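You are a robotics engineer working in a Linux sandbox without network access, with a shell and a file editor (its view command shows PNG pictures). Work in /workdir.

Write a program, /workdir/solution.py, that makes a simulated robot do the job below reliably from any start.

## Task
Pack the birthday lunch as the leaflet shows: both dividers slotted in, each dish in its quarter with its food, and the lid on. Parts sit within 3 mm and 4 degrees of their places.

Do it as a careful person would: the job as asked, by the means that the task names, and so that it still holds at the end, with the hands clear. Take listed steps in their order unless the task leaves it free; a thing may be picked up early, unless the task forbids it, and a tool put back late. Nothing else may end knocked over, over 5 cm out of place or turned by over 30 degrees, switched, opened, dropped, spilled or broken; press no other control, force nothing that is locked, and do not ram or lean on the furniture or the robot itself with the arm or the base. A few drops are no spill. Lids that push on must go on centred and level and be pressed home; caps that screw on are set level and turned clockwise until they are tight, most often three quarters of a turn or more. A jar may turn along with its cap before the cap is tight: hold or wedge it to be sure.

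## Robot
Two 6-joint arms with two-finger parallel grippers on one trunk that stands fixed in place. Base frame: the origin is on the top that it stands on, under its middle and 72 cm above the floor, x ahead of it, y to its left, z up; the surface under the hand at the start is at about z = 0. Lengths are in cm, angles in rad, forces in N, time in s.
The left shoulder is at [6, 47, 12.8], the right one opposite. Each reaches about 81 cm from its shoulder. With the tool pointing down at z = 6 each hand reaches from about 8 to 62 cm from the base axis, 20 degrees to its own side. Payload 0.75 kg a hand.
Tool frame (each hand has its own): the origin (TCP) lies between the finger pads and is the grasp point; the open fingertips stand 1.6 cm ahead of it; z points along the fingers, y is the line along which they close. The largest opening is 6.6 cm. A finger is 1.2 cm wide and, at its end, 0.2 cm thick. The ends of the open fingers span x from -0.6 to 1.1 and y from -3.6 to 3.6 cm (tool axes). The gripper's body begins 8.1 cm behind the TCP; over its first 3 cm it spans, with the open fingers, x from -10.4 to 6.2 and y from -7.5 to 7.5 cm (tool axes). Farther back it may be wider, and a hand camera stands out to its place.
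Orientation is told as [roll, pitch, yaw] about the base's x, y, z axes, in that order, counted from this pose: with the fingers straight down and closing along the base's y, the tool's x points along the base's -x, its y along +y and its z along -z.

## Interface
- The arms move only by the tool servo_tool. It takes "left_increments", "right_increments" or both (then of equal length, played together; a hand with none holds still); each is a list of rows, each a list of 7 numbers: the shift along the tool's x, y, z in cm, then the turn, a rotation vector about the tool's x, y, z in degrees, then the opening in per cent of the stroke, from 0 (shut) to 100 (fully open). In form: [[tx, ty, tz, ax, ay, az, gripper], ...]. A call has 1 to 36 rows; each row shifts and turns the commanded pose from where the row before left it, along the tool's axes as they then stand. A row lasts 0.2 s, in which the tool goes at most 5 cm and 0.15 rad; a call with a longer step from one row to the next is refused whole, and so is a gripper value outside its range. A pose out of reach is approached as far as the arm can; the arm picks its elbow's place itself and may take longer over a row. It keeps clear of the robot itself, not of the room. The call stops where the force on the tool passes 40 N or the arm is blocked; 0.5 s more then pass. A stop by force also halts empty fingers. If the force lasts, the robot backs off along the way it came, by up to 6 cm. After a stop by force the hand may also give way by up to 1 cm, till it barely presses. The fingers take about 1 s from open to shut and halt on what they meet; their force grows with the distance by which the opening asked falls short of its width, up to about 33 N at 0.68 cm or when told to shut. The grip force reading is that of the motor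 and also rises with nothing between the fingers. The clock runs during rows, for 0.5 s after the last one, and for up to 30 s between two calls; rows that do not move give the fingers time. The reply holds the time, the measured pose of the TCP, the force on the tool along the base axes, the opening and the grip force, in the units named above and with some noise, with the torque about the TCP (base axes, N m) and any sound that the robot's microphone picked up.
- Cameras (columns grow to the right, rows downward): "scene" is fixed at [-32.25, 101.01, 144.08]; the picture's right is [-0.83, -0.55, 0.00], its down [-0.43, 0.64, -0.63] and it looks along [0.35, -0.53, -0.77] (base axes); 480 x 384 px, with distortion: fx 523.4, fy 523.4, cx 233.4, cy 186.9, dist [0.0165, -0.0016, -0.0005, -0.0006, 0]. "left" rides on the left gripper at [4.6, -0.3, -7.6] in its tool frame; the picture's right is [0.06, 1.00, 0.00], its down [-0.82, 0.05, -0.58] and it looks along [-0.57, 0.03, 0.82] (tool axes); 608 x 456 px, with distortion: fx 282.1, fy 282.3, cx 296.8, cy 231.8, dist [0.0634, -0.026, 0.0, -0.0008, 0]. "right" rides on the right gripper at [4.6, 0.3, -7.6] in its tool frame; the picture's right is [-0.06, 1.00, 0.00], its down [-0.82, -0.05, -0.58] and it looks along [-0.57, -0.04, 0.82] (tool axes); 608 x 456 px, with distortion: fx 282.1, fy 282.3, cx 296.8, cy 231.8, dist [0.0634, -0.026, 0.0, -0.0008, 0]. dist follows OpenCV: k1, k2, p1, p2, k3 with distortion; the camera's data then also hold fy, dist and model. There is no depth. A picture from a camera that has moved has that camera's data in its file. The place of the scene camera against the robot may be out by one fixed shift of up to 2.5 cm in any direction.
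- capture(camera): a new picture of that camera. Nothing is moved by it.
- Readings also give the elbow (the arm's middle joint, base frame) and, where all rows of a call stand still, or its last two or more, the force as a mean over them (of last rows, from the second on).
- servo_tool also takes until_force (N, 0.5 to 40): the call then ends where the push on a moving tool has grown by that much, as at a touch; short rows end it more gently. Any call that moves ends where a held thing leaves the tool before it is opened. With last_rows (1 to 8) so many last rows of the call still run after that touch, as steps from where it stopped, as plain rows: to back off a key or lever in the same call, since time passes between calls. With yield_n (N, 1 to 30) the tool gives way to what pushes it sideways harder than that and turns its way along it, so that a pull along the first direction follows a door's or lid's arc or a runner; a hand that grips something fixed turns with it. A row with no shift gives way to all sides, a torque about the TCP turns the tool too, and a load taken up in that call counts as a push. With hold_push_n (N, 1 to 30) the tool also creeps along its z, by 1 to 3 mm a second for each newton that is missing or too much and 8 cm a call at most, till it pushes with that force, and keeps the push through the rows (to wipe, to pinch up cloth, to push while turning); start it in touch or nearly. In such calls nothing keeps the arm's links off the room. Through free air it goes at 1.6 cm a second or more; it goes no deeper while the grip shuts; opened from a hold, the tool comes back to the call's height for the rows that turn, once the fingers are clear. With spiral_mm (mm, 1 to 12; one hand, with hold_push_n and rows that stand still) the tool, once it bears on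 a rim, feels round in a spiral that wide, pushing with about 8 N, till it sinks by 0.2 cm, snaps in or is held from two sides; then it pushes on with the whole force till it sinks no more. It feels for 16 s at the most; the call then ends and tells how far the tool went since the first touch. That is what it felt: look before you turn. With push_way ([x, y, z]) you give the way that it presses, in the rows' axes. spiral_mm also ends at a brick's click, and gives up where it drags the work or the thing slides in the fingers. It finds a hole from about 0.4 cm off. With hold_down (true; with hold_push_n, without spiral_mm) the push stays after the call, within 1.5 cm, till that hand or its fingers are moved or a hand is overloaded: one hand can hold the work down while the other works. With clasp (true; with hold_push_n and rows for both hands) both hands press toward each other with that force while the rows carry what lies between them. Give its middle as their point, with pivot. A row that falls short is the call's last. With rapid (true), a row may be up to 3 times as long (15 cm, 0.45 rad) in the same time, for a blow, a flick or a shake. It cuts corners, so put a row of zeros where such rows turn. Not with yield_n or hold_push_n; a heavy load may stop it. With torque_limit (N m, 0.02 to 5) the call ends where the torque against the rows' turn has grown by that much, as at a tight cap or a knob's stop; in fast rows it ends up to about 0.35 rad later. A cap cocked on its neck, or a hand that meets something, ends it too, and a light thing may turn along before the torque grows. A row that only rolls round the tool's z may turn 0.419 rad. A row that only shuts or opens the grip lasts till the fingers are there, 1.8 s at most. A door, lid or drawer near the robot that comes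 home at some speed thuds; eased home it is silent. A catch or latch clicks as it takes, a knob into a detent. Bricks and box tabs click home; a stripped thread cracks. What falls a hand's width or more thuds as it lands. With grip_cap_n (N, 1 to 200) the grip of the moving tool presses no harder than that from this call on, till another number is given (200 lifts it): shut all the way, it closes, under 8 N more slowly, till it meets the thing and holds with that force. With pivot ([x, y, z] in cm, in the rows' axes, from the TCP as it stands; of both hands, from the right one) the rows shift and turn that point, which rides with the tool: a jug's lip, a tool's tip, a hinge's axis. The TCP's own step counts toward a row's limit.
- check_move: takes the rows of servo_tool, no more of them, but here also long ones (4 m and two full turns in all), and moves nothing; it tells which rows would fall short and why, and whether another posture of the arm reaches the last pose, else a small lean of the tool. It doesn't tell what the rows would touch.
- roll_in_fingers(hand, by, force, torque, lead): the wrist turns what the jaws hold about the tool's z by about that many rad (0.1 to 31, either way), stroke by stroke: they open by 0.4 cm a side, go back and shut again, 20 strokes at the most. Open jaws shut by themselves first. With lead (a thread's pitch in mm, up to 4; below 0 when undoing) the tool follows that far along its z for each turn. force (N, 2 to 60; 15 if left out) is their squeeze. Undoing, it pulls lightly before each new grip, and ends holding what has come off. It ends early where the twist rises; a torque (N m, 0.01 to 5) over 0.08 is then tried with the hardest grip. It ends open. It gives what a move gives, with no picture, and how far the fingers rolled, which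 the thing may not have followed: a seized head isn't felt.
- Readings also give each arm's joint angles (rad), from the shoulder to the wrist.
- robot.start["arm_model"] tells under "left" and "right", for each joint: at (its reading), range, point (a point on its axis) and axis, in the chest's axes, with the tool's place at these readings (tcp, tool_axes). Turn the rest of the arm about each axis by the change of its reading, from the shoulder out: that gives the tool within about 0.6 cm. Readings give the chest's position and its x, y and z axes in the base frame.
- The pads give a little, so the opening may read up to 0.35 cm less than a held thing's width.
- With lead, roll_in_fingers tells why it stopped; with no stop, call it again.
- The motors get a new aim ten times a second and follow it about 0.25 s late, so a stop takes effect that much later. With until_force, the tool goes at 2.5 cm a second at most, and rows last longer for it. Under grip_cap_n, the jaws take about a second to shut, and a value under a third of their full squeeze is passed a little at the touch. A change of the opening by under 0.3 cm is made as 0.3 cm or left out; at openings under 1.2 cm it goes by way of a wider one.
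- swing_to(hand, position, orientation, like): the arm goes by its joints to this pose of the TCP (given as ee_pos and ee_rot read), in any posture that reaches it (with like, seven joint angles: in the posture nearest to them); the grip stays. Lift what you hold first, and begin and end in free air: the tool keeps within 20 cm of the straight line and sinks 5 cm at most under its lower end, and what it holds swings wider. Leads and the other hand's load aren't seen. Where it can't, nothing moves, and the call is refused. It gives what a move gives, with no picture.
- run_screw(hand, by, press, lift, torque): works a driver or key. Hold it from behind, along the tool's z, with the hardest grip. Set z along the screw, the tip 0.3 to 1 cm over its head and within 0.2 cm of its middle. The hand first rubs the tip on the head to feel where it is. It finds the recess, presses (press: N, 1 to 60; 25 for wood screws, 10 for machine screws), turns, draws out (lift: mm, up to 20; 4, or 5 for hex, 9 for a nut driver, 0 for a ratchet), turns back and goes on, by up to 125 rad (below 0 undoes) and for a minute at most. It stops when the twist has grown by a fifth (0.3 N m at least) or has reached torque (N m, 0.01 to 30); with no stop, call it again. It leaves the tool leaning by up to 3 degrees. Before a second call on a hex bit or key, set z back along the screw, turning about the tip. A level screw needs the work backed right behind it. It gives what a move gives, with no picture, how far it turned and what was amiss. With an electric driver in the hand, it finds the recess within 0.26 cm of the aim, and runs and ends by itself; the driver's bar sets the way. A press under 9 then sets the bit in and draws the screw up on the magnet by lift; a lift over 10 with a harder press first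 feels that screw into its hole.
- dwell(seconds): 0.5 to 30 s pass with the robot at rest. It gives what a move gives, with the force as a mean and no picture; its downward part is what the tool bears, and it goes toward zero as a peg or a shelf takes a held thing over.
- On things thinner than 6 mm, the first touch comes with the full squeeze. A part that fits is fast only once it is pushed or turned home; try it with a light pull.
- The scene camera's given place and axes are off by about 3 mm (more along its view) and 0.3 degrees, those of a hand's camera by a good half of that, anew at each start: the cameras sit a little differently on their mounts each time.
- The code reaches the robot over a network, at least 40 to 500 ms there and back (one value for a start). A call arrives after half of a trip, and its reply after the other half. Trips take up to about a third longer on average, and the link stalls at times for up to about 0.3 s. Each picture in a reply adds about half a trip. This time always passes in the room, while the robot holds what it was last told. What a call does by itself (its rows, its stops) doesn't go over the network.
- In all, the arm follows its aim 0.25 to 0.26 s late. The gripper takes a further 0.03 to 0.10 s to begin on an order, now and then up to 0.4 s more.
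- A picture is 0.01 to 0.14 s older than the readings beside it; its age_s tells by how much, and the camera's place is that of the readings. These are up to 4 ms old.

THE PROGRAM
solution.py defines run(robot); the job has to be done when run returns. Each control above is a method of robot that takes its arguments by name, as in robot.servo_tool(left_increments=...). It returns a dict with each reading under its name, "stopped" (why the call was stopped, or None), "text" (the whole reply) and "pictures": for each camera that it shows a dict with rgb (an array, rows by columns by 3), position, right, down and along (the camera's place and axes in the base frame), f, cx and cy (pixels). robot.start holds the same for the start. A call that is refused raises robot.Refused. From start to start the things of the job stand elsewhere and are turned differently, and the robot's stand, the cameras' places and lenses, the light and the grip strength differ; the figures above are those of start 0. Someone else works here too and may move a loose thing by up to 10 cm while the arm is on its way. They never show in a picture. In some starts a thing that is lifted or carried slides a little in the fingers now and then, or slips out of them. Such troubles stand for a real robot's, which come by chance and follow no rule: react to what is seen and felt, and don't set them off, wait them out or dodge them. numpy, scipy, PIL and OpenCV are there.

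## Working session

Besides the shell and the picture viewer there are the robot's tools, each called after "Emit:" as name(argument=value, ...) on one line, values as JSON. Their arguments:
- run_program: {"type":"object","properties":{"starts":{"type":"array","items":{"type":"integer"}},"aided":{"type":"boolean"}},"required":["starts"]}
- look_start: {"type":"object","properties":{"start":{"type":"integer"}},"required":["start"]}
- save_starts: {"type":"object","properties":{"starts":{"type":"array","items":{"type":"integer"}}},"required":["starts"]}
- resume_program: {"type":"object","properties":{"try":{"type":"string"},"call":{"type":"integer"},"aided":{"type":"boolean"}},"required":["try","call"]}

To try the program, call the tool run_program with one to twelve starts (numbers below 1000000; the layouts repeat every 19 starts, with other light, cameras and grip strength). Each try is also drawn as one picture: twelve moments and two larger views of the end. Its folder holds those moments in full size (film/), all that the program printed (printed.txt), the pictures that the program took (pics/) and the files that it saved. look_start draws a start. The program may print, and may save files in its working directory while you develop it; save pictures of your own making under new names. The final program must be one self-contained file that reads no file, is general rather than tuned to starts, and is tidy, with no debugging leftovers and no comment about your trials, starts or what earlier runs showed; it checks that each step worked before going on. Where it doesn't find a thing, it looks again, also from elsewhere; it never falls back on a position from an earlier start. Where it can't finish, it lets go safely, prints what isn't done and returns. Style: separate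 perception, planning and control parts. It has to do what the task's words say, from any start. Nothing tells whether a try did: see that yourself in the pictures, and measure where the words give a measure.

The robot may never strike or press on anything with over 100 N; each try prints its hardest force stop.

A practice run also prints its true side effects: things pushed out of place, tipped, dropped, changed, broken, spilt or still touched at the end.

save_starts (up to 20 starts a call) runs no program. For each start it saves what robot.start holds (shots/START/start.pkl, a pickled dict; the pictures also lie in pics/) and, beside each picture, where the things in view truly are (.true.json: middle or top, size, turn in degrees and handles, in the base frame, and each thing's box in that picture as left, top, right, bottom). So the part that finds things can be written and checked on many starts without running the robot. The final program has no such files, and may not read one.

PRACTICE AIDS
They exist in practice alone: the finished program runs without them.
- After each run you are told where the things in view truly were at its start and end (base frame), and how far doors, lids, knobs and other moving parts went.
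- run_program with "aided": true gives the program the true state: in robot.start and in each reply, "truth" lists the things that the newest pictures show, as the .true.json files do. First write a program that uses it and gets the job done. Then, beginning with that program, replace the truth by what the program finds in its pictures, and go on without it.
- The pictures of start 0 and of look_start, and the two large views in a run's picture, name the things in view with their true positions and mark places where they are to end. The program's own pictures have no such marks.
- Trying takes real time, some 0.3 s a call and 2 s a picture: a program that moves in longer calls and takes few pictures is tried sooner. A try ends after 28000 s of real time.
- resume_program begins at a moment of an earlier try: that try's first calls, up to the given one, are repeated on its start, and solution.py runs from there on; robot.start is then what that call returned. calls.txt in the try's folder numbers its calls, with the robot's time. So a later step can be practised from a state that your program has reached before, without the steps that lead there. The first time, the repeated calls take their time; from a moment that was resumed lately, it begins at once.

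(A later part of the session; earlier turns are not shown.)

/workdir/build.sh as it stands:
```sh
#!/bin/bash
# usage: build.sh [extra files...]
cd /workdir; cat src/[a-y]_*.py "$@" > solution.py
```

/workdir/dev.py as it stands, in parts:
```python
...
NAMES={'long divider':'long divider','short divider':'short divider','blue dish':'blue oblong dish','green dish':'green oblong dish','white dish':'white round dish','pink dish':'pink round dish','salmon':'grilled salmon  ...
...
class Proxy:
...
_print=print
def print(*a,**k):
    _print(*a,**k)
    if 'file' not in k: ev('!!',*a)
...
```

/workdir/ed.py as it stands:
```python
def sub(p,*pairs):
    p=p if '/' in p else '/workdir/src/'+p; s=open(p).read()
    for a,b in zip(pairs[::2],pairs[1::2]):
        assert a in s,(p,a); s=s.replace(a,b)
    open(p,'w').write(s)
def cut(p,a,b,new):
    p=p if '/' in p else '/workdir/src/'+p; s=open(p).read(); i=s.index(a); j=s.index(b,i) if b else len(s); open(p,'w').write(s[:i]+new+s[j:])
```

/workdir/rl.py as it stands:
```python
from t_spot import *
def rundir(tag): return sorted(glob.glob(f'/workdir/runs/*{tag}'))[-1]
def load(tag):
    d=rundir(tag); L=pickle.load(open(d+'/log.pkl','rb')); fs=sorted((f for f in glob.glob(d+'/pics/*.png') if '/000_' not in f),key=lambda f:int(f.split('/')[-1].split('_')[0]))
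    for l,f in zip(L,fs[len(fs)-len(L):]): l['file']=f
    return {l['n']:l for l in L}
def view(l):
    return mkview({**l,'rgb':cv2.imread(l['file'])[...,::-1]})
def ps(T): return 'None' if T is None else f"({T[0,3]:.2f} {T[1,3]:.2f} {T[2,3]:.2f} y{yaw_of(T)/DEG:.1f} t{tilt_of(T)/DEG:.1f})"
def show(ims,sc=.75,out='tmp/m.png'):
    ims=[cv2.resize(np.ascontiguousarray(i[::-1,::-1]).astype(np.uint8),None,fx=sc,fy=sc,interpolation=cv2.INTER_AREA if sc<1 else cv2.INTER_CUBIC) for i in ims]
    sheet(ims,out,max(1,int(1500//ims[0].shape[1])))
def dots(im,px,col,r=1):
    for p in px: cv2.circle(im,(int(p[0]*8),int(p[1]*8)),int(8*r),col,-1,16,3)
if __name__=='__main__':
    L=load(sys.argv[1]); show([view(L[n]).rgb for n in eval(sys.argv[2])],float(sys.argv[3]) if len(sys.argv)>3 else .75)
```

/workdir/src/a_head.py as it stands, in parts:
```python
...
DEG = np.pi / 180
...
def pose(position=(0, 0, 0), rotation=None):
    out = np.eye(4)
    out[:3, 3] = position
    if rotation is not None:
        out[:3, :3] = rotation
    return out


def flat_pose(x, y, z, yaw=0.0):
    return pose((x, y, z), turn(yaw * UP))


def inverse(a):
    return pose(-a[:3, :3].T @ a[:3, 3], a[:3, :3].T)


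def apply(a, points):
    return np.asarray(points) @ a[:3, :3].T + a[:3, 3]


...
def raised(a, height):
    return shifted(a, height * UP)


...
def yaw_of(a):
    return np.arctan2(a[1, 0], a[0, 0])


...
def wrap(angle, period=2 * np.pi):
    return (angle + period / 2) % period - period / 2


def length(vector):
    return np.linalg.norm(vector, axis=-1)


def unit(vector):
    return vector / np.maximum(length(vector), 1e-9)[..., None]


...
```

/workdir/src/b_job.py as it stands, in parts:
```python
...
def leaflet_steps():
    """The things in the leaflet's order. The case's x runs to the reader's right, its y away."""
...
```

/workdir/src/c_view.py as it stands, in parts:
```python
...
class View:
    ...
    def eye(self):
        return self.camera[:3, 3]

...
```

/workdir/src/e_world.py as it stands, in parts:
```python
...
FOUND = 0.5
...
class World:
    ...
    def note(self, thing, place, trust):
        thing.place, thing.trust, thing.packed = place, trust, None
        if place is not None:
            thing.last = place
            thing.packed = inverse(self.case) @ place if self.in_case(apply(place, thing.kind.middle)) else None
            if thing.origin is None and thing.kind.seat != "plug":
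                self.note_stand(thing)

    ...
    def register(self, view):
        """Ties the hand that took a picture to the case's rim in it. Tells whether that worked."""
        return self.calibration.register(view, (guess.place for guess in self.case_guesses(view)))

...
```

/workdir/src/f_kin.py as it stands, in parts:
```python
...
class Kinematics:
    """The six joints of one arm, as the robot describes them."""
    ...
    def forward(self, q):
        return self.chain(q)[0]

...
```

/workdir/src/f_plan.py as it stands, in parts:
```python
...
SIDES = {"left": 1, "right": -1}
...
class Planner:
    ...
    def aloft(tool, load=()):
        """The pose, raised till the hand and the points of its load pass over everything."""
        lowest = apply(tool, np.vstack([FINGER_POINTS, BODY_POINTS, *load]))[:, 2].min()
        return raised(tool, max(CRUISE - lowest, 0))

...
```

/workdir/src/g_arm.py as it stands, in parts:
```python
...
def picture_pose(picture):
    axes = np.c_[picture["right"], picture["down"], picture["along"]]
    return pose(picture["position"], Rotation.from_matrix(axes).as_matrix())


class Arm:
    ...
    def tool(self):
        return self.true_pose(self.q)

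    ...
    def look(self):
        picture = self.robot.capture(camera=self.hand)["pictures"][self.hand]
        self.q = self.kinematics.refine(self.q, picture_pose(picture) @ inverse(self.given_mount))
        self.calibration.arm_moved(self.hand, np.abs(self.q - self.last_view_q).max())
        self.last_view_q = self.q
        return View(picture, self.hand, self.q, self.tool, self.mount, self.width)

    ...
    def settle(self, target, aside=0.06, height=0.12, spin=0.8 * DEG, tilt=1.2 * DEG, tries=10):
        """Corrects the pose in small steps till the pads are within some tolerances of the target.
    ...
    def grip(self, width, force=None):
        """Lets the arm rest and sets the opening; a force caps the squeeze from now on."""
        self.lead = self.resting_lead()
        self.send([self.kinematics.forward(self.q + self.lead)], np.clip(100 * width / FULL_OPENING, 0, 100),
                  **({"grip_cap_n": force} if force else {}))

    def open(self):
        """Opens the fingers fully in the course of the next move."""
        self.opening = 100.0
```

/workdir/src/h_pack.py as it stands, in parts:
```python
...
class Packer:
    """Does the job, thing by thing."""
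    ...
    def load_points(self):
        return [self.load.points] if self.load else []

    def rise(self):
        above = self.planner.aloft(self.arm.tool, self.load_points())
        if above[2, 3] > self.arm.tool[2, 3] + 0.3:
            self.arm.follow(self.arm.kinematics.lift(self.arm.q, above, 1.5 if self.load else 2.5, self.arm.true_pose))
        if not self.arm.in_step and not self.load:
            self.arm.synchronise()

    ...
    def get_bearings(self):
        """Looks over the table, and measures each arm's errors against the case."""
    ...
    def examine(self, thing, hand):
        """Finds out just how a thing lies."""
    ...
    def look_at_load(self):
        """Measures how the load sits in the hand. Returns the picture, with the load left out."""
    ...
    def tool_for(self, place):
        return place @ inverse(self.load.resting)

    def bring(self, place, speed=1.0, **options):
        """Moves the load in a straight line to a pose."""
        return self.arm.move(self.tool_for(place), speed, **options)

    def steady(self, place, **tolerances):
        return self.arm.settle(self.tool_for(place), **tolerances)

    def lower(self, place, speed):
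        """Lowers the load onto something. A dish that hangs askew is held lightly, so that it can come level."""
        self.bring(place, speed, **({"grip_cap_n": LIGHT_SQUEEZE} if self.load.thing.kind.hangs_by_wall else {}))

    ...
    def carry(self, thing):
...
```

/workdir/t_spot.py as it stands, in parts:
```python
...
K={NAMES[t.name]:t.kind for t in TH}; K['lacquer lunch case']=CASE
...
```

```bash
cd /workdir && cat > acc.py <<'EOF'
# accuracy of placements: truth against goal, measurement against truth
from rl import *
import re
GO={}
for t in leaflet_steps(): GO.setdefault(t.name,[]).append(t.goal)
def collect(tags):
  rows=[]
  for d in sorted(sum((glob.glob(f'/workdir/runs/{t}*') for t in tags),[])):
    L={l['n']:l for l in pickle.load(open(d+'/log.pkl','rb'))}; name=None; took=None
    for line in open(d+'/events.txt'):
        m=re.match(r'(\d+) (?:locate|seated) (.*?) ([lr]) (\S+)/',line)
        if m: name,hand,score=m[2],m[3],float(m[4])
        if 'took' in line: took=line.split()[2]
        m=re.match(r'(\d+) +home (\w+) \[(.*?)\] \((\S+) (\S+) (\S+) y(\S+)',line)
        if m and int(m[1]) in L and name in GO and 'divider' not in name and name!='lid':
            l=L[int(m[1])]; T=l['truth'] or []; c=[t for t in T if 'case' in t['name']]
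            meas=np.array([float(m[4]),float(m[5])])
            if not c: continue
            cy=yaw_of(l['case']); cy=np.clip(cy,(c[0]['yaw']-.5)*DEG,(c[0]['yaw']+.5)*DEG)
            C=flat_pose(*c[0]['centre'][:2],0,cy)
            o=[(apply(inverse(C),t['centre'])[:2],t) for t in T if t['name']==NAMES[name]]
            if not o: continue
            tr,t=min(o,key=lambda p:length(p[0]-meas)); g=min((G[:2,3] for G in GO[name]),key=lambda g:length(g-meas))
            if length(tr-meas)>1: continue
            rows.append(dict(run=d.split('/')[-1],n=int(m[1]),name=name,hand=hand,score=score,meas=meas-g,true=tr-g,took=took,g=g,ok=m[2]=='True',yaw=wrap(t['yaw']*DEG-cy-float(m[7])*DEG,np.pi)/DEG)); took=None
  return rows
if __name__=='__main__':
  R=collect(sys.argv[1:])
  for key in sorted({(r['name'],tuple(r['g'].round(1).tolist())) for r in R}):
    s=[r for r in R if (r['name'],tuple(r['g'].round(1).tolist()))==key]
    e=np.array([r['meas']-r['true'] for r in s]); p=np.array([r['true'] for r in s if r['took']]); 
    fin={r['run']:r for r in s}; f=np.array([length(r['true']) for r in fin.values()])
    print(f"{key[0]:11}{key[1]} n{len(s)} meas-true {e.mean(0)} sd {e.std(0)} | placed n{len(p)} med {np.median(p,0)} sd {p.std(0)} | final rms {np.sqrt((f**2).mean()):.2f} top {np.sort(f)[-3:]}")
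EOF
./py acc.py 023 024 027
```

```text
blue dish  (-5.8, 4.7) n91 meas-true [0.01 0.03] sd [0.06 0.06] | placed n50 med [0.03 0.03] sd [0.16 0.11] | final rms 0.23 top [0.32 0.33 0.98]
green dish (5.8, -4.7) n86 meas-true [ 0.01 -0.02] sd [0.05 0.06] | placed n50 med [ 0.05 -0.03] sd [0.14 0.12] | final rms 0.13 top [0.19 0.2  0.25]
omelette   (3.8, -4.7) n91 meas-true [ 0.01 -0.01] sd [0.05 0.06] | placed n56 med [0.03 0.05] sd [0.14 0.17] | final rms 0.15 top [0.26 0.26 0.26]
omelette   (7.8, -4.7) n88 meas-true [ 0. -0.] sd [0.05 0.06] | placed n53 med [-0.04  0.04] sd [0.11 0.12] | final rms 0.13 top [0.2  0.2  0.24]
pink dish  (-5.8, -4.7) n77 meas-true [-0.02  0.  ] sd [0.05 0.05] | placed n42 med [ 0.02 -0.03] sd [0.1  0.12] | final rms 0.13 top [0.22 0.22 0.26]
pumpkin    (5.8, 4.7) n96 meas-true [0.02 0.  ] sd [0.06 0.06] | placed n57 med [-0.02  0.01] sd [0.22 0.14] | final rms 0.15 top [0.22 0.26 0.3 ]
rice       (-5.8, -4.7) n78 meas-true [-0.02  0.  ] sd [0.05 0.05] | placed n43 med [ 0.03 -0.03] sd [0.16 0.16] | final rms 0.15 top [0.25 0.31 0.35]
salmon     (-5.8, 4.7) n86 meas-true [0. 0.] sd [0.06 0.06] | placed n51 med [0.06 0.02] sd [0.23 0.1 ] | final rms 0.16 top [0.27 0.27 0.29]
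white dish (5.8, 4.7) n70 meas-true [0.03 0.  ] sd [0.06 0.07] | placed n35 med [-0.04 -0.01] sd [0.09 0.09] | final rms 0.14 top [0.2  0.22 0.23]
```

```bash
cd /workdir && cat > acc2.py <<'EOF'
from acc import *
out=[]
for d in sorted(sum((glob.glob(f'/workdir/runs/{t}*') for t in sys.argv[1:]),[])):
    L={l['n']:l for l in pickle.load(open(d+'/log.pkl','rb'))}; st=None
    for line in open(d+'/events.txt'):
        m=re.match(r'(\d+) +inhand \w+ \[.*?\] true\((\S+) (\S+) .*?\) \((\S+) (\S+) (\S+)',line)
        if m: ih=(int(m[1]),np.array([float(m[2]),float(m[3])]),np.array([float(m[4]),float(m[5])]),float(m[6]))
        m=re.match(r'(\d+) +steady (\w+) (\d+) \[(.*?)\]',line)
        if m: st=(ih,np.array(m[4].split(),float),int(m[3]),int(m[1]))
        m=re.match(r'(\d+) locate (.*?) ([lr]) \S+ \(.*?\) true\((\S+) (\S+)',line)
        if m and st:
            (n,tr,es,z),err,k,n2=st; st=None; l=L[n]; name=m[2]
            if l['load']!=name or name not in GO or 'div' in name or name=='lid' or z>4.5: continue
            c=[t for t in l['truth'] if 'case' in t['name']]
            if not c: continue
            # l['tool'] is after registration; case after registration is in the next look
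            nx=L[min(k_ for k_ in L if k_>n)]
            case=nx['case']; cy=np.clip(yaw_of(case),(c[0]['yaw']-.5)*DEG,(c[0]['yaw']+.5)*DEG); C=flat_pose(*c[0]['centre'][:2],0,cy)
            est=(l['tool']@l['held']@pose(K[name].middle))[:3,3] if 0 else (l['tool']@l['held'])[:3,3]
            e_reg=apply(inverse(C),np.r_[tr,0])[:2]-apply(inverse(case),est)[:2]
            fin=apply(inverse(C),[float(m[4]),float(m[5]),0])[:2]; g=min((G[:2,3] for G in GO[name]),key=lambda g:length(g-fin))
            R2=C[:2,:2]
            out.append((name,l['hand'],R2@e_reg,R2@(fin-g),err,k,l['tool'],d.split('/')[-1],n))
pickle.dump(out,open('tmp/acc2.pkl','wb'))
for name in GO:
    s=[o for o in out if o[0]==name and length(o[3])<.8]
    if len(s)<3: continue
    a=np.array([o[2] for o in s]); f=np.array([o[3] for o in s]); e=np.array([o[4][:2] for o in s]); rest=f-a-e
    T=np.array([o[6][:2,:2] for o in s]); tl=lambda v:np.einsum('nij,ni->nj',T,v)
    print(f"{name:11} n{len(s)} reg {a.mean(0)} sd {a.std(0)} steady sd {e.std(0)} final sd {f.std(0)} rest {rest.mean(0)} sd {rest.std(0)} | tool axes: reg {tl(a).mean(0)} {tl(a).std(0)} rest {tl(rest).mean(0)} {tl(rest).std(0)}")
EOF
./py acc2.py 023 024 027
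```

```text
pink dish   n42 reg [-0.03 -0.03] sd [0.09 0.06] steady sd [0.04 0.04] final sd [0.12 0.1 ] rest [0.02 0.02] sd [0.07 0.09] | tool axes: reg [ 0.06 -0.02] [0.07 0.06] rest [-0.   -0.04] [0.08 0.08]
white dish  n35 reg [-0.03  0.03] sd [0.06 0.06] steady sd [0.04 0.03] final sd [0.09 0.09] rest [ 0.01 -0.01] sd [0.06 0.07] | tool axes: reg [0.05 0.02] [0.06 0.05] rest [ 0.01 -0.02] [0.06 0.07]
green dish  n50 reg [-0.1   0.02] sd [0.15 0.1 ] steady sd [0.05 0.08] final sd [0.13 0.16] rest [ 0.11 -0.06] sd [0.2  0.11] | tool axes: reg [-0.01  0.02] [0.1  0.17] rest [ 0.04 -0.07] [0.12 0.22]
blue dish   n50 reg [ 0.16 -0.01] sd [0.07 0.08] steady sd [0.06 0.09] final sd [0.1  0.16] rest [-0.14 -0.01] sd [0.08 0.1 ] | tool axes: reg [-0.01 -0.02] [0.08 0.17] rest [0.02 0.03] [0.1  0.16]
omelette    n108 reg [0.03 0.  ] sd [0.09 0.06] steady sd [0.03 0.03] final sd [0.13 0.13] rest [-0.01  0.  ] sd [0.1  0.13] | tool axes: reg [ 0.07 -0.  ] [0.07 0.05] rest [ 0.01 -0.03] [0.11 0.12]
salmon      n51 reg [-0.02  0.02] sd [0.06 0.12] steady sd [0.04 0.05] final sd [0.1  0.22] rest [ 0.04 -0.07] sd [0.11 0.17] | tool axes: reg [0.02 0.02] [0.11 0.06] rest [ 0.08 -0.03] [0.16 0.11]
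rice        n43 reg [-0.02 -0.02] sd [0.07 0.11] steady sd [0.05 0.05] final sd [0.16 0.16] rest [-0. -0.] sd [0.12 0.13] | tool axes: reg [ 0.03 -0.02] [0.08 0.09] rest [0.05 0.01] [0.08 0.15]
pumpkin     n55 reg [0.01 0.02] sd [0.07 0.07] steady sd [0.03 0.07] final sd [0.13 0.17] rest [-0.01  0.  ] sd [0.11 0.13] | tool axes: reg [-0.01 -0.04] [0.07 0.06] rest [-0.03 -0.01] [0.11 0.12]
```

```bash
cd /workdir && cat > tmp/t.py <<'EOF'
from rl import *
out=pickle.load(open('tmp/acc2.pkl','rb'))
foods=[o for o in out if o[0] in('omelette','salmon','rice','pumpkin') and length(o[3])<.9]
rest=np.array([o[3]-o[2]-o[4][:2] for o in foods]); T=np.array([o[6] for o in foods]); k=np.array([o[5] for o in foods]); ez=np.array([o[4][2] for o in foods])
pitch=np.degrees(np.arccos(-T[:,2,2]))
sh=np.array([[6,47 if o[1]=='left' else -47] for o in foods]); rad=unit(T[:,:2,3]-sh); tang=rad[:,::-1]*[-1,1]; dist=length(T[:,:2,3]-sh)
pr=np.c_[(rest*rad).sum(1),(rest*tang).sum(1)]
tl=np.c_[(rest*unit(T[:,:2,0])).sum(1),(rest*T[:,:2,1]).sum(1)]
mad=lambda v:1.48*np.median(np.abs(v-np.median(v,0)),0)
def rep(lbl,m): print(f"{lbl:14} n{m.sum():3} rad/tan med {np.median(pr[m],0)} mad {mad(pr[m])} sd {pr[m].std(0)} | tool med {np.median(tl[m],0)} mad {mad(tl[m])}")
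for a,b in((0,1),(1,2),(2,4),(4,7),(7,99)): rep(f'steps {a}-{b}',(k>=a)&(k<b))
for a,b in((-1,-.06),(-.06,0),(0,.06),(.06,1)): rep(f'ez {a}',(ez>=a)&(ez<b))
for a,b in((0,4),(4,15),(15,60)): rep(f'pitch {a}',(pitch>=a)&(pitch<b))
for a,b in((0,40),(40,50),(50,70)): rep(f'dist {a}',(dist>=a)&(dist<b))
for h in('left','right'): rep(h,np.array([o[1]==h for o in foods]))
for h in('omelette','salmon','rice','pumpkin'): rep(h,np.array([o[0]==h for o in foods]))
import collections
by=collections.defaultdict(list)
for o,p in zip(foods,pr): by[o[7],o[1]].append(p)
for key,v in by.items():
    if len(v)>=7: print(key,len(v),np.mean(v,0),np.std(v,0))
EOF
./py tmp/t.py
```

```text
steps 0-1      n 67 rad/tan med [-0.01  0.01] mad [0.1 0.1] sd [0.1  0.11] | tool med [0.01 0.  ] mad [0.11 0.12]
steps 1-2      n 38 rad/tan med [ 0.05 -0.01] mad [0.1  0.16] sd [0.14 0.12] | tool med [-0.   -0.03] mad [0.09 0.1 ]
steps 2-4      n 65 rad/tan med [0.05 0.01] mad [0.13 0.13] sd [0.13 0.11] | tool med [ 0.   -0.03] mad [0.13 0.11]
steps 4-7      n 43 rad/tan med [-0.02 -0.02] mad [0.1  0.09] sd [0.13 0.1 ] | tool med [ 0.04 -0.  ] mad [0.12 0.08]
steps 7-99     n 44 rad/tan med [0.01 0.02] mad [0.2  0.15] sd [0.19 0.12] | tool med [ 0.03 -0.09] mad [0.17 0.12]
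ez -1          n 47 rad/tan med [0.02 0.02] mad [0.11 0.17] sd [0.12 0.13] | tool med [ 0.01 -0.  ] mad [0.15 0.13]
ez -0.06       n 87 rad/tan med [0.03 0.  ] mad [0.12 0.09] sd [0.15 0.11] | tool med [ 0.03 -0.02] mad [0.09 0.12]
ez 0           n 58 rad/tan med [ 0.01 -0.02] mad [0.13 0.12] sd [0.13 0.1 ] | tool med [0.02 0.  ] mad [0.12 0.09]
ez 0.06        n 64 rad/tan med [0.   0.02] mad [0.11 0.12] sd [0.13 0.11] | tool med [ 0.   -0.05] mad [0.11 0.1 ]
pitch 0        n 97 rad/tan med [0.   0.01] mad [0.12 0.12] sd [0.14 0.12] | tool med [ 0.02 -0.02] mad [0.1  0.11]
pitch 4        n118 rad/tan med [ 0.01 -0.01] mad [0.13 0.12] sd [0.13 0.11] | tool med [ 0.01 -0.01] mad [0.12 0.1 ]
pitch 15       n 42 rad/tan med [0.03 0.03] mad [0.1  0.13] sd [0.15 0.12] | tool med [ 0.02 -0.07] mad [0.11 0.1 ]
dist 0         n 82 rad/tan med [0.03 0.01] mad [0.1  0.12] sd [0.1  0.11] | tool med [ 0.   -0.03] mad [0.1  0.09]
dist 40        n 82 rad/tan med [-0.02 -0.01] mad [0.12 0.09] sd [0.12 0.1 ] | tool med [0.01 0.01] mad [0.12 0.08]
dist 50        n 93 rad/tan med [0.06 0.  ] mad [0.14 0.17] sd [0.16 0.13] | tool med [ 0.04 -0.06] mad [0.15 0.13]
left           n122 rad/tan med [ 0.03 -0.  ] mad [0.12 0.13] sd [0.15 0.12] | tool med [ 0.02 -0.02] mad [0.12 0.13]
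right          n135 rad/tan med [-0.    0.01] mad [0.12 0.12] sd [0.12 0.11] | tool med [-0.   -0.02] mad [0.11 0.1 ]
omelette       n108 rad/tan med [0.03 0.01] mad [0.11 0.12] sd [0.12 0.11] | tool med [ 0.01 -0.04] mad [0.1  0.11]
salmon         n 51 rad/tan med [0.04 0.  ] mad [0.19 0.12] sd [0.18 0.12] | tool med [ 0.11 -0.03] mad [0.18 0.11]
rice           n 43 rad/tan med [-0.   -0.01] mad [0.11 0.12] sd [0.14 0.11] | tool med [0.04 0.  ] mad [0.07 0.14]
pumpkin        n 55 rad/tan med [ 0.   -0.03] mad [0.08 0.13] sd [0.13 0.12] | tool med [-0.03 -0.01] mad [0.11 0.09]
('023_start5', 'right') 7 [0.   0.11] [0.12 0.06]
('024_start39', 'right') 12 [-0.03 -0.12] [0.16 0.09]
('024_start40', 'right') 7 [ 0.02 -0.08] [0.12 0.04]
('024_start41', 'left') 7 [0.02 0.16] [0.13 0.06]
('024_start44', 'right') 7 [-0.06  0.02] [0.14 0.09]
('024_start52', 'right') 8 [0.08 0.11] [0.09 0.06]
('027_start56', 'right') 15 [0.11 0.1 ] [0.07 0.07]
('027_start58', 'right') 8 [-0.1  -0.05] [0.1  0.06]
('027_start60', 'left') 11 [ 0.09 -0.05] [0.13 0.09]
('027_start65', 'left') 9 [-0.04 -0.04] [0.11 0.04]
('027_start72', 'left') 8 [ 0.21 -0.12] [0.1  0.06]
```

```bash
cd /workdir && cat x4.py; echo ------; cat x3.py; grep -n "^36[0-9]\|^37[0-9]\|^38[0-9]" runs/027_start56/texts.txt | cut -c1-150 | sed -n 1,30p
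```

```text
def main(pk):
    L,R=pk.arms['left'],pk.arms['right']; k=L.kinematics
    def probe(tag):
        pk.use('left'); pk.travel(pose((30,5,12),hand_axes(0))); q=L.q.copy(); b=[]
        for sg in (1,-1):
            L.follow(np.array([q-sg*0.05,q-sg*0.05,q-sg*0.025,q]),1); b.append(k.solve(L.aim,L.q,k.forward)-L.q)
        _print(tag,np.mean(b,0)*1e3); pk.use('right')
    probe('first'); probe('again')
    R.synchronise(); probe('after right swing')
    pk.travel(pose((12,-10,8),hand_axes(0)))
    R.move(pose((12,-10,0),hand_axes(0)),0.5,until_force=10); _print(R.reading['stopped']); R.move(pose((12,-10,8),hand_axes(0)))
    probe('after right touch')
    L.synchronise(); probe('after left sync')
    pk.use('left'); pk.travel(pose((30,5,12),hand_axes(0))); L.synchronise()
    for d in np.arange(4,13,1.0):
        T=shifted(L.aim,d*unit(np.array([24,-42,0.]))); st=inverse(L.aim)@T
        out=PX.check_move(left_increments=[[*st[:3,3],0,0,0,100]])
        _print(round(length(T[:3,3]-k.wrist_back*T[:3,2]-k.shoulder),2),[l for l in out['text'].split('\n') if not l.startswith(('left_','right_','chest','time'))][0][:90])
------
def main(pk):
    out=[]; rng=np.random.default_rng(1)
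    for hand,P,yaw in (('left',(22.5,2,9),-90),('right',(30,-9,9),0)):
        pk.use(hand); a=pk.arm; pk.travel(pose(P,hand_axes(yaw*DEG))); K=a.kinematics; q0=a.q.copy(); T0=K.forward(q0)
        mid=np.array([0,-18,-6,0,0,0])*1e-3; E=np.eye(6)
        for tag in ('none','roll25','roll80','swing','wig'):
            for k in range(16):
                c=mid+E[0]*rng.normal(0,2.5e-3)+E[4]*rng.normal(0,6e-3)
                if tag=='swing': a.aim=K.forward(q0+c); a.synchronise()
                else:
                    pre={'none':[],'roll25':[c+E[5]*.025],'roll80':[c+E[5]*.08],'wig':[c+E[5]*.025-E[0]*.006-E[4]*.012]}[tag]
                    a.send([K.forward(q0+x) for x in pre+[c,c]])
                out.append((hand,tag,c-mid,a.q-q0,step_between(K.forward(q0+c-mid),K.forward(a.q))))
        pk.travel(pk.planner.parking(hand))
    for h in SIDES:
        for tag in ('none','roll25','roll80','swing','wig'):
            s=[x for x in out if x[:2]==(h,tag)][2:]; e=np.array([x[3]-x[2] for x in s])*1e3; p=np.array([x[4][:3] for x in s])*100
            ev(h,tag,'q mean',e.mean(0).round(1),'std',e.std(0).round(1),'pos std',p.std(0).round(0),'diff',(np.diff(p,axis=0).std(0)/1.41).round(0))
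    pickle.dump(out,open('sys.pkl','wb'))
360:360 servo_tool right t=629.8 pos=[31.78, -5.3, 9.42] F=[-1.9, -3.1, 0.4] w=6.6 ff=0.1 | right joints allow a turn about the tool's z of: [5.061, -
361:361 capture right t=None pos=None F=None w=None ff=None | taken
362:362 servo_tool right t=641.0 pos=[15.33, 12.14, 9.36] F=[-2.0, -3.5, -0.9] w=6.6 ff=0.1 | right joints allow a turn about the tool's z of: [0.698,
363:363 capture right t=None pos=None F=None w=None ff=None | taken
364:364 servo_tool right t=642.8 pos=[8.34, 11.86, 9.28] F=[0.1, 5.1, -0.5] w=6.6 ff=0.1 | right joints allow a turn about the tool's z of: [0.524, -5
365:365 capture right t=None pos=None F=None w=None ff=None | taken
366:366 servo_tool right t=647.1 pos=[11.23, 14.22, 9.33] F=[-0.3, -4.8, -0.1] w=6.6 ff=0.1 | right joints allow a turn about the tool's z of: [0.698,
367:367 capture right t=None pos=None F=None w=None ff=None | taken
368:368 servo_tool right t=649.3 pos=[11.12, 14.31, 9.29] F=[0.3, 0.1, -1.2] w=5.43 ff=0.0 | right joints allow a turn about the tool's z of: [0.698, 
369:369 servo_tool right t=650.2 pos=[10.75, 14.27, 9.28] F=[0.9, 2.6, -0.1] w=5.43 ff=0.0 | right joints allow a turn about the tool's z of: [0.698, 
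370:370 servo_tool right t=651.6 pos=[10.76, 14.22, 4.86] F=[0.1, 1.3, 0.6] w=5.43 ff=0.0 | right joints allow a turn about the tool's z of: [0.698, -
371:371 servo_tool right t=652.8 pos=[10.79, 14.35, 4.89] F=[1.0, 3.3, -0.1] w=5.43 ff=0.1 | right joints allow a turn about the tool's z of: [0.698, 
372:372 capture right t=None pos=None F=None w=None ff=None | taken
373:373 servo_tool right t=654.6 pos=[10.81, 14.27, 3.24] F=[0.1, 0.6, 1.2] w=5.43 ff=0.1 | right joints allow a turn about the tool's z of: [0.698, -
374:374 servo_tool right t=657.7 pos=[10.81, 14.36, 3.32] F=[-0.7, 1.2, 0.1] w=3.61 ff=4.2 | right joints allow a turn about the tool's z of: [0.698, 
375:375 servo_tool right t=659.5 pos=[10.81, 14.23, 10.39] F=[-0.4, 1.2, -2.2] w=3.61 ff=4.0 | right joints allow a turn about the tool's z of: [0.698
376:376 capture right t=None pos=None F=None w=None ff=None | taken
377:377 servo_tool right t=664.3 pos=[23.45, -28.82, 13.45] F=[1.6, 1.7, -1.5] w=3.61 ff=4.7 | right joints allow a turn about the tool's z of: [1.222
378:378 capture right t=None pos=None F=None w=None ff=None | taken
379:379 servo_tool right t=666.5 pos=[23.47, -23.03, 10.21] F=[-2.2, -0.4, -0.1] w=3.61 ff=4.2 | right joints allow a turn about the tool's z of: [1.0
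380:380 servo_tool right t=667.9 pos=[23.68, -22.9, 6.31] F=[0.0, -0.1, 1.6] w=3.61 ff=3.5 | right joints allow a turn about the tool's z of: [1.222, 
381:381 capture right t=None pos=None F=None w=None ff=None | taken
382:382 servo_tool right t=670.0 pos=[23.77, -22.99, 4.1] F=[-0.4, -0.6, 1.3] w=3.61 ff=4.2 | right joints allow a turn about the tool's z of: [1.222,
383:383 servo_tool right t=671.2 pos=[23.63, -22.97, 4.05] F=[-0.2, 0.0, -1.7] w=3.61 ff=4.0 | right joints allow a turn about the tool's z of: [1.222
384:384 servo_tool right t=672.8 pos=[23.54, -22.84, 4.1] F=[-0.4, 0.1, 0.7] w=4.21 ff=0.0 | right joints allow a turn about the tool's z of: [1.222, 
385:385 servo_tool right t=674.0 pos=[23.34, -22.72, 9.0] F=[0.0, 0.4, -2.5] w=4.21 ff=0.0 | right joints allow a turn about the tool's z of: [1.047, 
386:386 servo_tool right t=675.7 pos=[25.97, -26.11, 8.99] F=[-0.9, -0.5, -0.4] w=6.6 ff=0.1 | right joints allow a turn about the tool's z of: [0.873
387:387 capture right t=None pos=None F=None w=None ff=None | taken
388:388 servo_tool right t=677.5 pos=[20.21, -23.13, 8.77] F=[1.7, 1.8, -0.3] w=6.6 ff=0.0 | right joints allow a turn about the tool's z of: [0.524, 
389:389 capture right t=None pos=None F=None w=None ff=None | taken
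```

```bash
cd /workdir && cat > tmp/t.py <<'EOF'
from rl import *
import re
out=pickle.load(open('tmp/acc2.pkl','rb')); cache_={}
def texts(run):
    if run not in cache_:
        D={}
        for l in open(f'runs/{run}/texts.txt'):
            m=re.match(r'(\d+) servo_tool (\w+) t=(\S+) pos=(\[.*?\]) F=(\[.*?\]) w=(\S+)',l)
            if m: D[int(m[1])]=(np.array(eval(m[4])),float(m[6]),np.array(eval(m[5])))
        cache_[run]=D
    return cache_[run]
rows=[]
for o in out:
    if length(o[3])>.9: continue
    D=texts(o[7]); n=o[8]+1+o[5]
    if n not in D or n+1 not in D or D[n+1][1]<D[n][1]+.1: continue
    d=D[n+1][0]-D[n][0]; rest=o[3]-o[2]-o[4][:2]
    rad=unit(o[6][:2,3]-[6,47 if o[1]=='left' else -47]); tg=rad[::-1]*[-1,1]
    rows.append((o[0] in('omelette','salmon','rice','pumpkin'),d[:2]@rad,d[:2]@tg,d[2],rest@rad,rest@tg,o[5],'green' in o[0] or 'blue' in o[0]))
R=np.array(rows)
for lbl,m in(('food',R[:,0]==1),('round',(R[:,0]==0)&(R[:,7]==0)),('oblong',R[:,7]==1)):
    r=R[m]; print(lbl,len(r),'d mean',r[:,1:4].mean(0),'sd',r[:,1:4].std(0))
    for i in(0,1):
        p=np.polyfit(r[:,1+i],r[:,4+i],1); print('   slope',p,'sd before',r[:,4+i].std().round(3),'after',(r[:,4+i]-np.polyval(p,r[:,1+i])).std().round(3))
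EOF
./py tmp/t.py
```

```text
food 257 d mean [0.02 0.   0.01] sd [0.07 0.05 0.06]
   slope [0.35 0.01] sd before 0.139 after 0.136
   slope [-0.02  0.01] sd before 0.113 after 0.113
round 77 d mean [0.02 0.   0.01] sd [0.1  0.05 0.05]
   slope [ 0.25 -0.01] sd before 0.087 after 0.083
   slope [0.11 0.01] sd before 0.07 after 0.07
oblong 99 d mean [0.04 0.02 0.02] sd [0.09 0.12 0.05]
   slope [0.26 0.01] sd before 0.132 after 0.13
   slope [-0.43 -0.02] sd before 0.188 after 0.18
```

```bash
cd /workdir && grep -n "locate salmon" runs/027_start72/events.txt | head; cat > x5.py <<'EOF'
def adopt(pk,upto):
    pk.get_bearings()
    for t in pk.world.things[:upto]:
        c=[x for x in PX.r.capture(camera='scene')['truth'] if x['name']==NAMES[t.name]] if 0 else None
        pk.world.note(t,pk.world.case@t.goal,0.9); t.origin=flat_pose(11.5,0,0); t.carries=1
def tr(thing,near):
    c=[t for t in PX.truth or [] if t['name']==NAMES[thing.name]]
    t=min(c,key=lambda t:length(np.array(t['centre'])-near[:3,3])); return np.r_[t['centre'][:2],t['foot_top_z'][0]]
def main(pk):
    k=6 if PX.start['truth'] and abs([t for t in PX.r.capture(camera='scene')['truth'] if 'case' in t['name']][0]['centre'][1]+14.6)<1 else 8
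    adopt(pk,k+1); th=pk.world.things[k]; REC=[]
    def snap(tag,est=None):
        v=pk.arm.look(); e=(pk.arm.tool@pk.load.held) if pk.load else est
        REC.append(f"{tag} {tr(th,e)-(pk.world.case@th.goal)[:3,3]}"+(f" est {(e-pk.world.case@th.goal)[:3,3]}" if pk.load else '')); return v
    def set_in(s,goal):
        over=lambda h:raised(s.world.case@goal,h)
        s.arm.settle(s.planner.aloft(s.tool_for(over(0)),s.load_points()),0.15,0.4,tries=3)
        s.bring(over(2.2),1.5); s.world.register(s.look_at_load()); snap('high')
        s.lower(over(0.15),0.6); s.steady(over(0.15),tries=15); snap('low')
    def let_go(s):
        thing,leg,place=s.load.thing,s.load.leg,s.arm.tool@s.load.resting
        opening=s.planner.opening(thing,place,replace(leg,hold=inverse(s.load.resting)))
        s.arm.grip(opening); s.load=None; snap(f'open{opening-leg.width:.1f}',place); s.world.note(thing,place,FOUND); s.rise(); snap('up',place)
    Packer.set_in=set_in; Packer.let_go=let_go
    pk.examine(th.dish,'right' if k==6 else 'left')
    for i in range(7):
        pk.examine(th,'right' if k==6 else 'left'); pk.carry(th); _print(pk.arm.hand[0],' | '.join(REC)); REC.clear()
EOF
./build.sh dev.py x5.py && ./py -c "import solution" && rm -f events.txt
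```

```text
156:565 locate salmon l 0.94/0.91 (27.49 37.35 0.80 y14.0 t0.0) true(27.2 37.6 0.8 y14.0 t0)
163:583 locate salmon l 0.75/1.00 (28.57 29.00 0.80 y82.9 t0.0) true(28.3 29.2 0.8 y84.0 t0)
164:587 locate salmon l 0.91/0.95 (28.56 29.02 0.80 y83.1 t0.0) true(28.3 29.2 0.8 y84.0 t0)
173:612 locate salmon l 0.84/0.97 (31.77 -1.75 1.00 y-93.1 t0.0) true(31.6 -1.6 1.0 y-92.0 t0)
183:640 locate salmon l 0.86/0.99 (31.75 -1.70 1.00 y-92.7 t0.0) true(31.6 -1.5 1.0 y-92.0 t0)
193:676 locate salmon l 0.85/0.99 (31.83 -1.73 1.00 y-92.7 t0.0) true(31.7 -1.5 1.0 y-92.0 t0)
203:701 locate salmon l 0.87/0.98 (31.83 -1.80 1.00 y-93.4 t0.0) true(31.7 -1.6 1.0 y-93.0 t0)
213:730 locate salmon l 0.83/0.97 (31.77 -1.62 1.00 y-92.2 t0.0) true(31.6 -1.4 1.0 y-91.0 t0)
268:896 locate salmon r 0.92/0.95 (31.81 -1.61 1.00 y-92.3 t0.0) true(31.6 -1.4 1.0 y-91.0 t0)
```

Emit:
resume_program(try="027_start56", call=389, aided=true)

```text
start 56: the program crashed; ended at 678 s after 0 calls; force stops 0; side effects: none; picture: runs/028_start56/film.png
truly, at the start (base frame, cm): lacquer lunch case middle [28.0, -15.0, 2.8], turned -90.0 degrees; long divider middle [29.5, -35.0, 2.8], turned 0.0 degrees; short divider middle [29.5, -39.4, 2.8], turned 0.0 degrees; blue oblong dish middle [44.2, 20.3, 1.8], turned -102.0 degrees; green oblong dish middle [41.6, 8.1, 1.8], turned -102.0 degrees; white round dish middle [35.4, 18.1, 2.2], turned -102.0 degrees; pink round dish middle [32.8, 5.8, 2.2], turned -102.0 degrees; grilled salmon piece middle [25.5, 24.8, 1.8], turned -102.0 degrees; omelette slice middle [16.2, 28.5, 1.2], turned -55.0 degrees; omelette slice middle [10.4, 14.7, 1.2], turned -60.0 degrees; simmered pumpkin piece middle [34.9, 31.1, 1.5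], turned 97.0 degrees; moulded rice middle [28.5, 12.6, 2.4], turned -102.0 degrees; lacquer lid middle [30.5, -53.5, 1.5], turned 0.0 degrees; cypress serving board middle [33.0, 14.5, 0.4], turned -102.0 degrees; birthday lunch leaflet middle [55.9, -16.5, 13.3], turned -89.0 degrees; divider stand middle [29.5, -37.2, 1.0], turned 0.0 degrees
truly, at the end (base frame, cm): lacquer lunch case middle [28.2, -14.6, 2.8], turned -90.0 degrees; long divider middle [28.2, -14.6, 2.6], turned 90.0 degrees; short divider middle [28.2, -14.7, 2.6], turned 0.0 degrees; blue oblong dish middle [32.9, -8.7, 1.6], turned -90.0 degrees; green oblong dish middle [23.4, -20.4, 1.6], turned -92.0 degrees; white round dish middle [32.9, -20.5, 2.0], turned -176.0 degrees; pink round dish middle [23.3, -8.8, 2.0], turned -162.0 degrees; grilled salmon piece middle [25.5, 24.8, 1.8], turned -102.0 degrees; omelette slice middle [16.2, 28.5, 1.2], turned -55.0 degrees; omelette slice middle [23.4, -22.3, 2.2], turned -91.0 degrees; simmered pumpkin piece middle [34.9, 31.1, 1.5], turned 97.0 degrees; moulded rice middle [28.5, 12.6, 2.4], turned -102.0 degrees; lacquer lid middle [30.5, -53.5, 1.5], turned 0.0 degrees; divider stand middle [29.5, -37.2, 1.0], turned 0.0 degrees; cypress serving board middle [33.0, 14.5, 0.4], turned -102.0 degrees; birthday lunch leaflet middle [55.9, -16.5, 13.3], turned -89.0 degrees
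Traceback (most recent call last):
  File "solution.py", line 2122, in run
    PX=Proxy(robot); PK=Packer(PX)
                        ~~~~~~^^^^
  File "solution.py", line 1676, in __init__
    self.arms = {hand: Arm(robot, hand, calibration) for hand in SIDES}
                       ~~~^^^^^^^^^^^^^^^^^^^^^^^^^^
  File "solution.py", line 1469, in __init__
    self.given_mount = self.mount = inverse(read_pose(robot.start, hand)) @ picture_pose(robot.start["pictures"][hand])
                                                                                         ~~~~~~~~~~~~~~~~~~~~~~~^^^^^^
KeyError: 'left'
```

```bash
cd /workdir && python - <<'EOF'
from ed import *
sub('/workdir/dev.py',"    PX=Proxy(robot); PK=Packer(PX)\n","""    PX=Proxy(robot)
    if 'left' not in robot.start.get('pictures',{}) or 'right' not in robot.start['pictures']:
        st={**robot.start,**robot.dwell(seconds=0.5)}; st['pictures']={h:robot.capture(camera=h)['pictures'][h] for h in SIDES}; PX.start=st
    PK=Packer(PX)
""")
sub('/workdir/x5.py',"k=6 if PX.start['truth'] and abs(","k=6 if abs(")
EOF
./build.sh dev.py x5.py && ./py -c "import solution" && rm -f events.txt
```

```text
(no output)
```

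Emit:
resume_program(try="027_start56", call=389, aided=true)

```text
start 56: the program ran to its end; ended at 1004 s after 242 calls; force stops 0; side effects: none; picture: runs/029_start56/film.png
truly, at the start (base frame, cm): lacquer lunch case middle [28.0, -15.0, 2.8], turned -90.0 degrees; long divider middle [29.5, -35.0, 2.8], turned 0.0 degrees; short divider middle [29.5, -39.4, 2.8], turned 0.0 degrees; blue oblong dish middle [44.2, 20.3, 1.8], turned -102.0 degrees; green oblong dish middle [41.6, 8.1, 1.8], turned -102.0 degrees; white round dish middle [35.4, 18.1, 2.2], turned -102.0 degrees; pink round dish middle [32.8, 5.8, 2.2], turned -102.0 degrees; grilled salmon piece middle [25.5, 24.8, 1.8], turned -102.0 degrees; omelette slice middle [16.2, 28.5, 1.2], turned -55.0 degrees; omelette slice middle [10.4, 14.7, 1.2], turned -60.0 degrees; simmered pumpkin piece middle [34.9, 31.1, 1.5], turned 97.0 degrees; moulded rice middle [28.5, 12.6, 2.4], turned -102.0 degrees; lacquer lid middle [30.5, -53.5, 1.5], turned 0.0 degrees; cypress serving board middle [33.0, 14.5, 0.4], turned -102.0 degrees; birthday lunch leaflet middle [55.9, -16.5, 13.3], turned -89.0 degrees; divider stand middle [29.5, -37.2, 1.0], turned 0.0 degrees
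truly, at the end (base frame, cm): lacquer lunch case middle [28.2, -14.6, 2.8], turned -90.0 degrees; long divider middle [28.2, -14.6, 2.6], turned 90.0 degrees; short divider middle [28.2, -14.7, 2.6], turned 0.0 degrees; blue oblong dish middle [32.9, -8.7, 1.6], turned -90.0 degrees; green oblong dish middle [23.4, -20.4, 1.6], turned -92.0 degrees; white round dish middle [32.9, -20.5, 2.0], turned -176.0 degrees; pink round dish middle [23.3, -8.8, 2.0], turned -162.0 degrees; grilled salmon piece middle [25.5, 24.8, 1.8], turned -102.0 degrees; omelette slice middle [16.2, 28.5, 1.2], turned -55.0 degrees; omelette slice middle [23.6, -22.4, 2.2], turned -90.0 degrees; simmered pumpkin piece middle [34.9, 31.1, 1.5], turned 97.0 degrees; moulded rice middle [28.5, 12.6, 2.4], turned -102.0 degrees; lacquer lid middle [30.5, -53.5, 1.5], turned 0.0 degrees; divider stand middle [29.5, -37.2, 1.0], turned 0.0 degrees; birthday lunch leaflet middle [55.9, -16.5, 13.3], turned -89.0 degrees; cypress serving board middle [33.0, 14.5, 0.4], turned -102.0 degrees
r high [0.56 0.22 2.3 ] est [ 0.03 -0.01  2.25] | low [0.46 0.32 0.2 ] est [-0.02  0.13  0.16] | open0.6 [0.46 0.32 0.  ] | up [0.46 0.32 0.  ]
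r high [0.39 0.35 2.3 ] est [-0.07  0.19  2.24] | low [0.29 0.25 0.2 ] est [-0.1   0.11  0.2 ] | open0.6 [0.29 0.25 0.  ] | up [0.29 0.25 0.  ]
r high [0.34 0.23 2.3 ] est [-0.05  0.08  2.29] | low [0.34 0.23 0.2 ] est [-0.07  0.04  0.15] | open0.5 [0.24 0.13 0.  ] | up [0.24 0.13 0.  ]
r high [0.21 0.11 2.2 ] est [-0.14 -0.04  2.2 ] | low [0.21 0.21 0.1 ] est [-0.12  0.05  0.09] | open0.6 [0.21 0.21 0.  ] | up [0.21 0.21 0.  ]
r high [0.3 0.2 2.1] est [-0.06  0.04  2.06] | low [0.3 0.2 0.2] est [-0.05  0.09  0.19] | open0.6 [0.3 0.2 0. ] | up [0.3 0.2 0. ]
r high [0.29 0.19 2.2 ] est [-0.05  0.04  2.22] | low [0.29 0.19 0.2 ] est [-0.    0.07  0.23] | open0.7 [0.29 0.19 0.  ] | up [0.29 0.19 0.  ]
r high [0.18 0.3  2.2 ] est [-0.14  0.19  2.12] | low [0.28 0.2  0.2 ] est [-0.03  0.07  0.14] | open0.7 [0.28 0.2  0.  ] | up [0.28 0.2  0.  ]
calls 238 t 1003.9
```

```bash
cd /workdir && sed -n 1,30p t_spot.py | cut -c1-200; cat > tmp/t.py <<'EOF'
from rl import *
import re
st=pickle.load(open(sorted(glob.glob('shots/*/start.pkl'))[0],'rb'))
KIN={h:Kinematics(st['arm_model'][h],np.array(st['chest position'])) for h in SIDES}
for run in ['029_start56']+[d.split('/')[-1] for d in sorted(glob.glob('runs/027*'))]:
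    L={l['n']:l for l in pickle.load(open(f'runs/{run}/log.pkl','rb'))}; D={}
    for l in open(f'runs/{run}/texts.txt'):
        m=re.match(r'(\d+) servo_tool (\w+) t=(\S+) pos=(\[.*?\])',l)
        if m: D[int(m[1])]=np.array(eval(m[4]))
    s=''
    for h in SIDES:
        d=[];dt=[]
        for n,l in L.items():
            if n-1 in D and l['hand']==h:
                T=KIN[h].forward(l['q']); e=T[:3,3]-D[n-1]; d.append(e); dt.append(e@T[:3,:3])
        if d: s+=f" {h[0]} base {np.median(d,0)} sd {np.std(d,0)} tool {np.median(dt,0)}"
    print(run,s)
EOF
./py tmp/t.py
```

```text
from crops import *
import glob,time
TH=leaflet_steps()
NAMES={'long divider':'long divider','short divider':'short divider','blue dish':'blue oblong dish','green dish':'green oblong dish','white dish':'white round dish','pink dish':'pink round dish','salm
K={NAMES[t.name]:t.kind for t in TH}; K['lacquer lunch case']=CASE
if __name__=='__main__':
  from collections import defaultdict
  good=defaultdict(list); bad=defaultdict(list); t0=time.time(); nv=0
  for d in sorted(glob.glob('runs/009_*')):
    if d.endswith('22'): continue
    tr,L=pickle.load(open(d+'/log.pkl','rb'))
    for i,l in enumerate(L):
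        if l['tag']!='survey': continue
        v=mkview(l); nv+=1
        for n,k in K.items():
            lev=0.8 if 'divider' in n else 0 if 'lac' in n else .6
            ts=[t for t in l['truth'] if t['name']==n] or [t for t in tr.values() if t['name']==n]
            for s,T in spot(k,v,lev,3):
                if s<.2: continue
                f=fit(k,[v],T,(1,1,.4,.03,.03,.3),(6,4,3,2,2))
                e=min(length(T[:2,3]-t['centre'][:2]) for t in ts); e2=min(length(f.place[:2,3]-t['centre'][:2]) for t in ts)
                (good if min(e,e2)<1.5 else bad)[n].append((s,f.score,f.seen,e2,int(d[-2:]),i,*f.place[:2,3]))
  print('per view',(time.time()-t0)/nv)
  for n in K:
    g=np.array(good[n]); b=np.array(bad[n]).reshape(-1,8)
    print(n,len(g),'spot',np.percentile(g[:,0],[0,25,50]),'fit',np.percentile(g[:,1],[0,25,50]),'err',np.percentile(g[:,3],[50,90,100]),'| bad',len(b)); 
    for r in b[np.argsort(-b[:,0]*b[:,1])[:2]]: print('     ',r)
029_start56  l base [ 0.01 -0.1   0.02] sd [0.03 0.04 0.06] tool [ 0.06 -0.03  0.01] r base [-0.03  0.06  0.04] sd [0.05 0.02 0.03] tool [-0.04 -0.06 -0.04]
027_start56  l base [ 0.03 -0.1   0.01] sd [0.05 0.06 0.03] tool [ 0.08 -0.01  0.01] r base [0.04 0.06 0.02] sd [0.05 0.06 0.03] tool [ 0.01 -0.07 -0.01]
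027_start57  l base [-0.03 -0.09 -0.01] sd [0.06 0.08 0.03] tool [-0.11  0.03  0.  ] r base [0.06 0.   0.06] sd [0.04 0.03 0.03] tool [ 0.03 -0.   -0.04]
027_start58  l base [-0.01 -0.01 -0.03] sd [0.04 0.04 0.02] tool [-0.01  0.01  0.03] r base [ 0.03 -0.02  0.01] sd [0.03 0.03 0.02] tool [-0.    0.01 -0.01]
027_start60  l base [-0.01 -0.08 -0.03] sd [0.05 0.06 0.02] tool [0.   0.09 0.03] r base [ 0.04  0.03 -0.01] sd [0.05 0.03 0.02] tool [0.02 0.   0.02]
027_start61  l base [0.03 0.1  0.04] sd [0.07 0.07 0.02] tool [-0.03 -0.08 -0.04] r base [-0.07  0.02 -0.01] sd [0.05 0.03 0.02] tool [-0.07  0.02 -0.  ]
027_start63  l base [0.03 0.03 0.02] sd [0.05 0.06 0.03] tool [ 0.05  0.02 -0.01] r base [0.02 0.06 0.02] sd [0.03 0.05 0.02] tool [-0.04 -0.02 -0.03]
027_start65  l base [-0.01  0.02 -0.02] sd [0.03 0.03 0.02] tool [-0.03  0.    0.01] r base [ 0.05 -0.   -0.02] sd [0.04 0.05 0.02] tool [-0.01  0.05  0.02]
027_start66  l base [-0.06  0.02 -0.01] sd [0.05 0.04 0.03] tool [-0.07  0.02 -0.02] r base [ 0.   -0.01  0.02] sd [0.03 0.04 0.03] tool [ 0.02  0.01 -0.02]
027_start68  l base [0.03 0.02 0.  ] sd [0.07 0.06 0.03] tool [ 0.02  0.08 -0.  ] r base [0.02 0.11 0.04] sd [0.05 0.06 0.03] tool [ 0.12 -0.   -0.02]
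027_start69  l base [0.02 0.06 0.01] sd [0.05 0.07 0.04] tool [ 0.01 -0.06 -0.01] r base [-0.02  0.01  0.01] sd [0.04 0.03 0.03] tool [-0.02  0.01 -0.02]
027_start70  l base [ 0.08  0.01 -0.03] sd [0.05 0.04 0.03] tool [ 0.01 -0.02  0.03] r base [-0.01  0.06 -0.03] sd [0.03 0.04 0.02] tool [-0.01 -0.02  0.03]
027_start72  l base [ 0.02 -0.1   0.01] sd [0.05 0.04 0.02] tool [ 0.09 -0.01  0.01] r base [ 0.08  0.02 -0.01] sd [0.07 0.05 0.02] tool [ 0.06 -0.05  0.02]
```

```bash
cd /workdir && cat > tmp/t.py <<'EOF'
from rl import *
import re,json
st=pickle.load(open(sorted(glob.glob('shots/*/start.pkl'))[0],'rb'))
print({k:v for k,v in st['pictures']['left'].items() if k!='rgb'})
KIN={h:Kinematics(st['arm_model'][h],np.array(st['chest position'])) for h in SIDES}
for run in [d.split('/')[-1] for d in sorted(glob.glob('runs/027*'))][:8]:
    L=load(run); D={}
    for l in open(f'runs/{run}/texts.txt'):
        m=re.match(r'(\d+) servo_tool (\w+) t=(\S+) pos=(\[.*?\])',l)
        if m: D[int(m[1])]=np.array(eval(m[4]))
    for h in SIDES:
        A=[];b=[]
        for n,l in L.items():
            if n-1 in D and l['hand']==h:
                j=json.load(open(l['file'][:-4]+'.json')); P=picture_pose(j)
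                A.append(np.hstack([np.eye(3),P[:3,:3]])); b.append(D[n-1]-P[:3,3])
        A=np.vstack(A); b=np.concatenate(b); x=np.linalg.lstsq(A,b,rcond=None)[0]; x2=np.linalg.lstsq(A[:,3:],b,rcond=None)[0]
        j=json.load(open(glob.glob(f'runs/{run}/pics/000_{h}.json')[0])) if glob.glob(f'runs/{run}/pics/000_{h}.json') else None
        print(run,h[0],len(b)//3,'base',x[:3],'cam',x[3:],'res',(A@x-b).reshape(-1,3).std(0).round(3),'| tool only',x2,(A[:,3:]@x2-b).reshape(-1,3).std(0).round(3))
EOF
./py tmp/t.py
```

```text
{'position': array([25.99, 17.26, 34.31]), 'right': array([-0.06,  1.  ,  0.01]), 'down': array([0.82, 0.04, 0.57]), 'along': array([ 0.57,  0.04, -0.82]), 'f': 282.1, 'cx': 296.8, 'cy': 231.8, 'fy': 282.3, 'dist': array([ 0.06, -0.03,  0.  , -0.  ,  0.  ]), 'model': 'radial', 'age_s': 0.027}Traceback (most recent call last):
  File "/workdir/tmp/t.py", line 15, in <module>
    j=json.load(open(l['file'][:-4]+'.json')); P=picture_pose(j)
                                                 ^^^^^^^^^^^^
NameError: name 'picture_pose' is not defined
```

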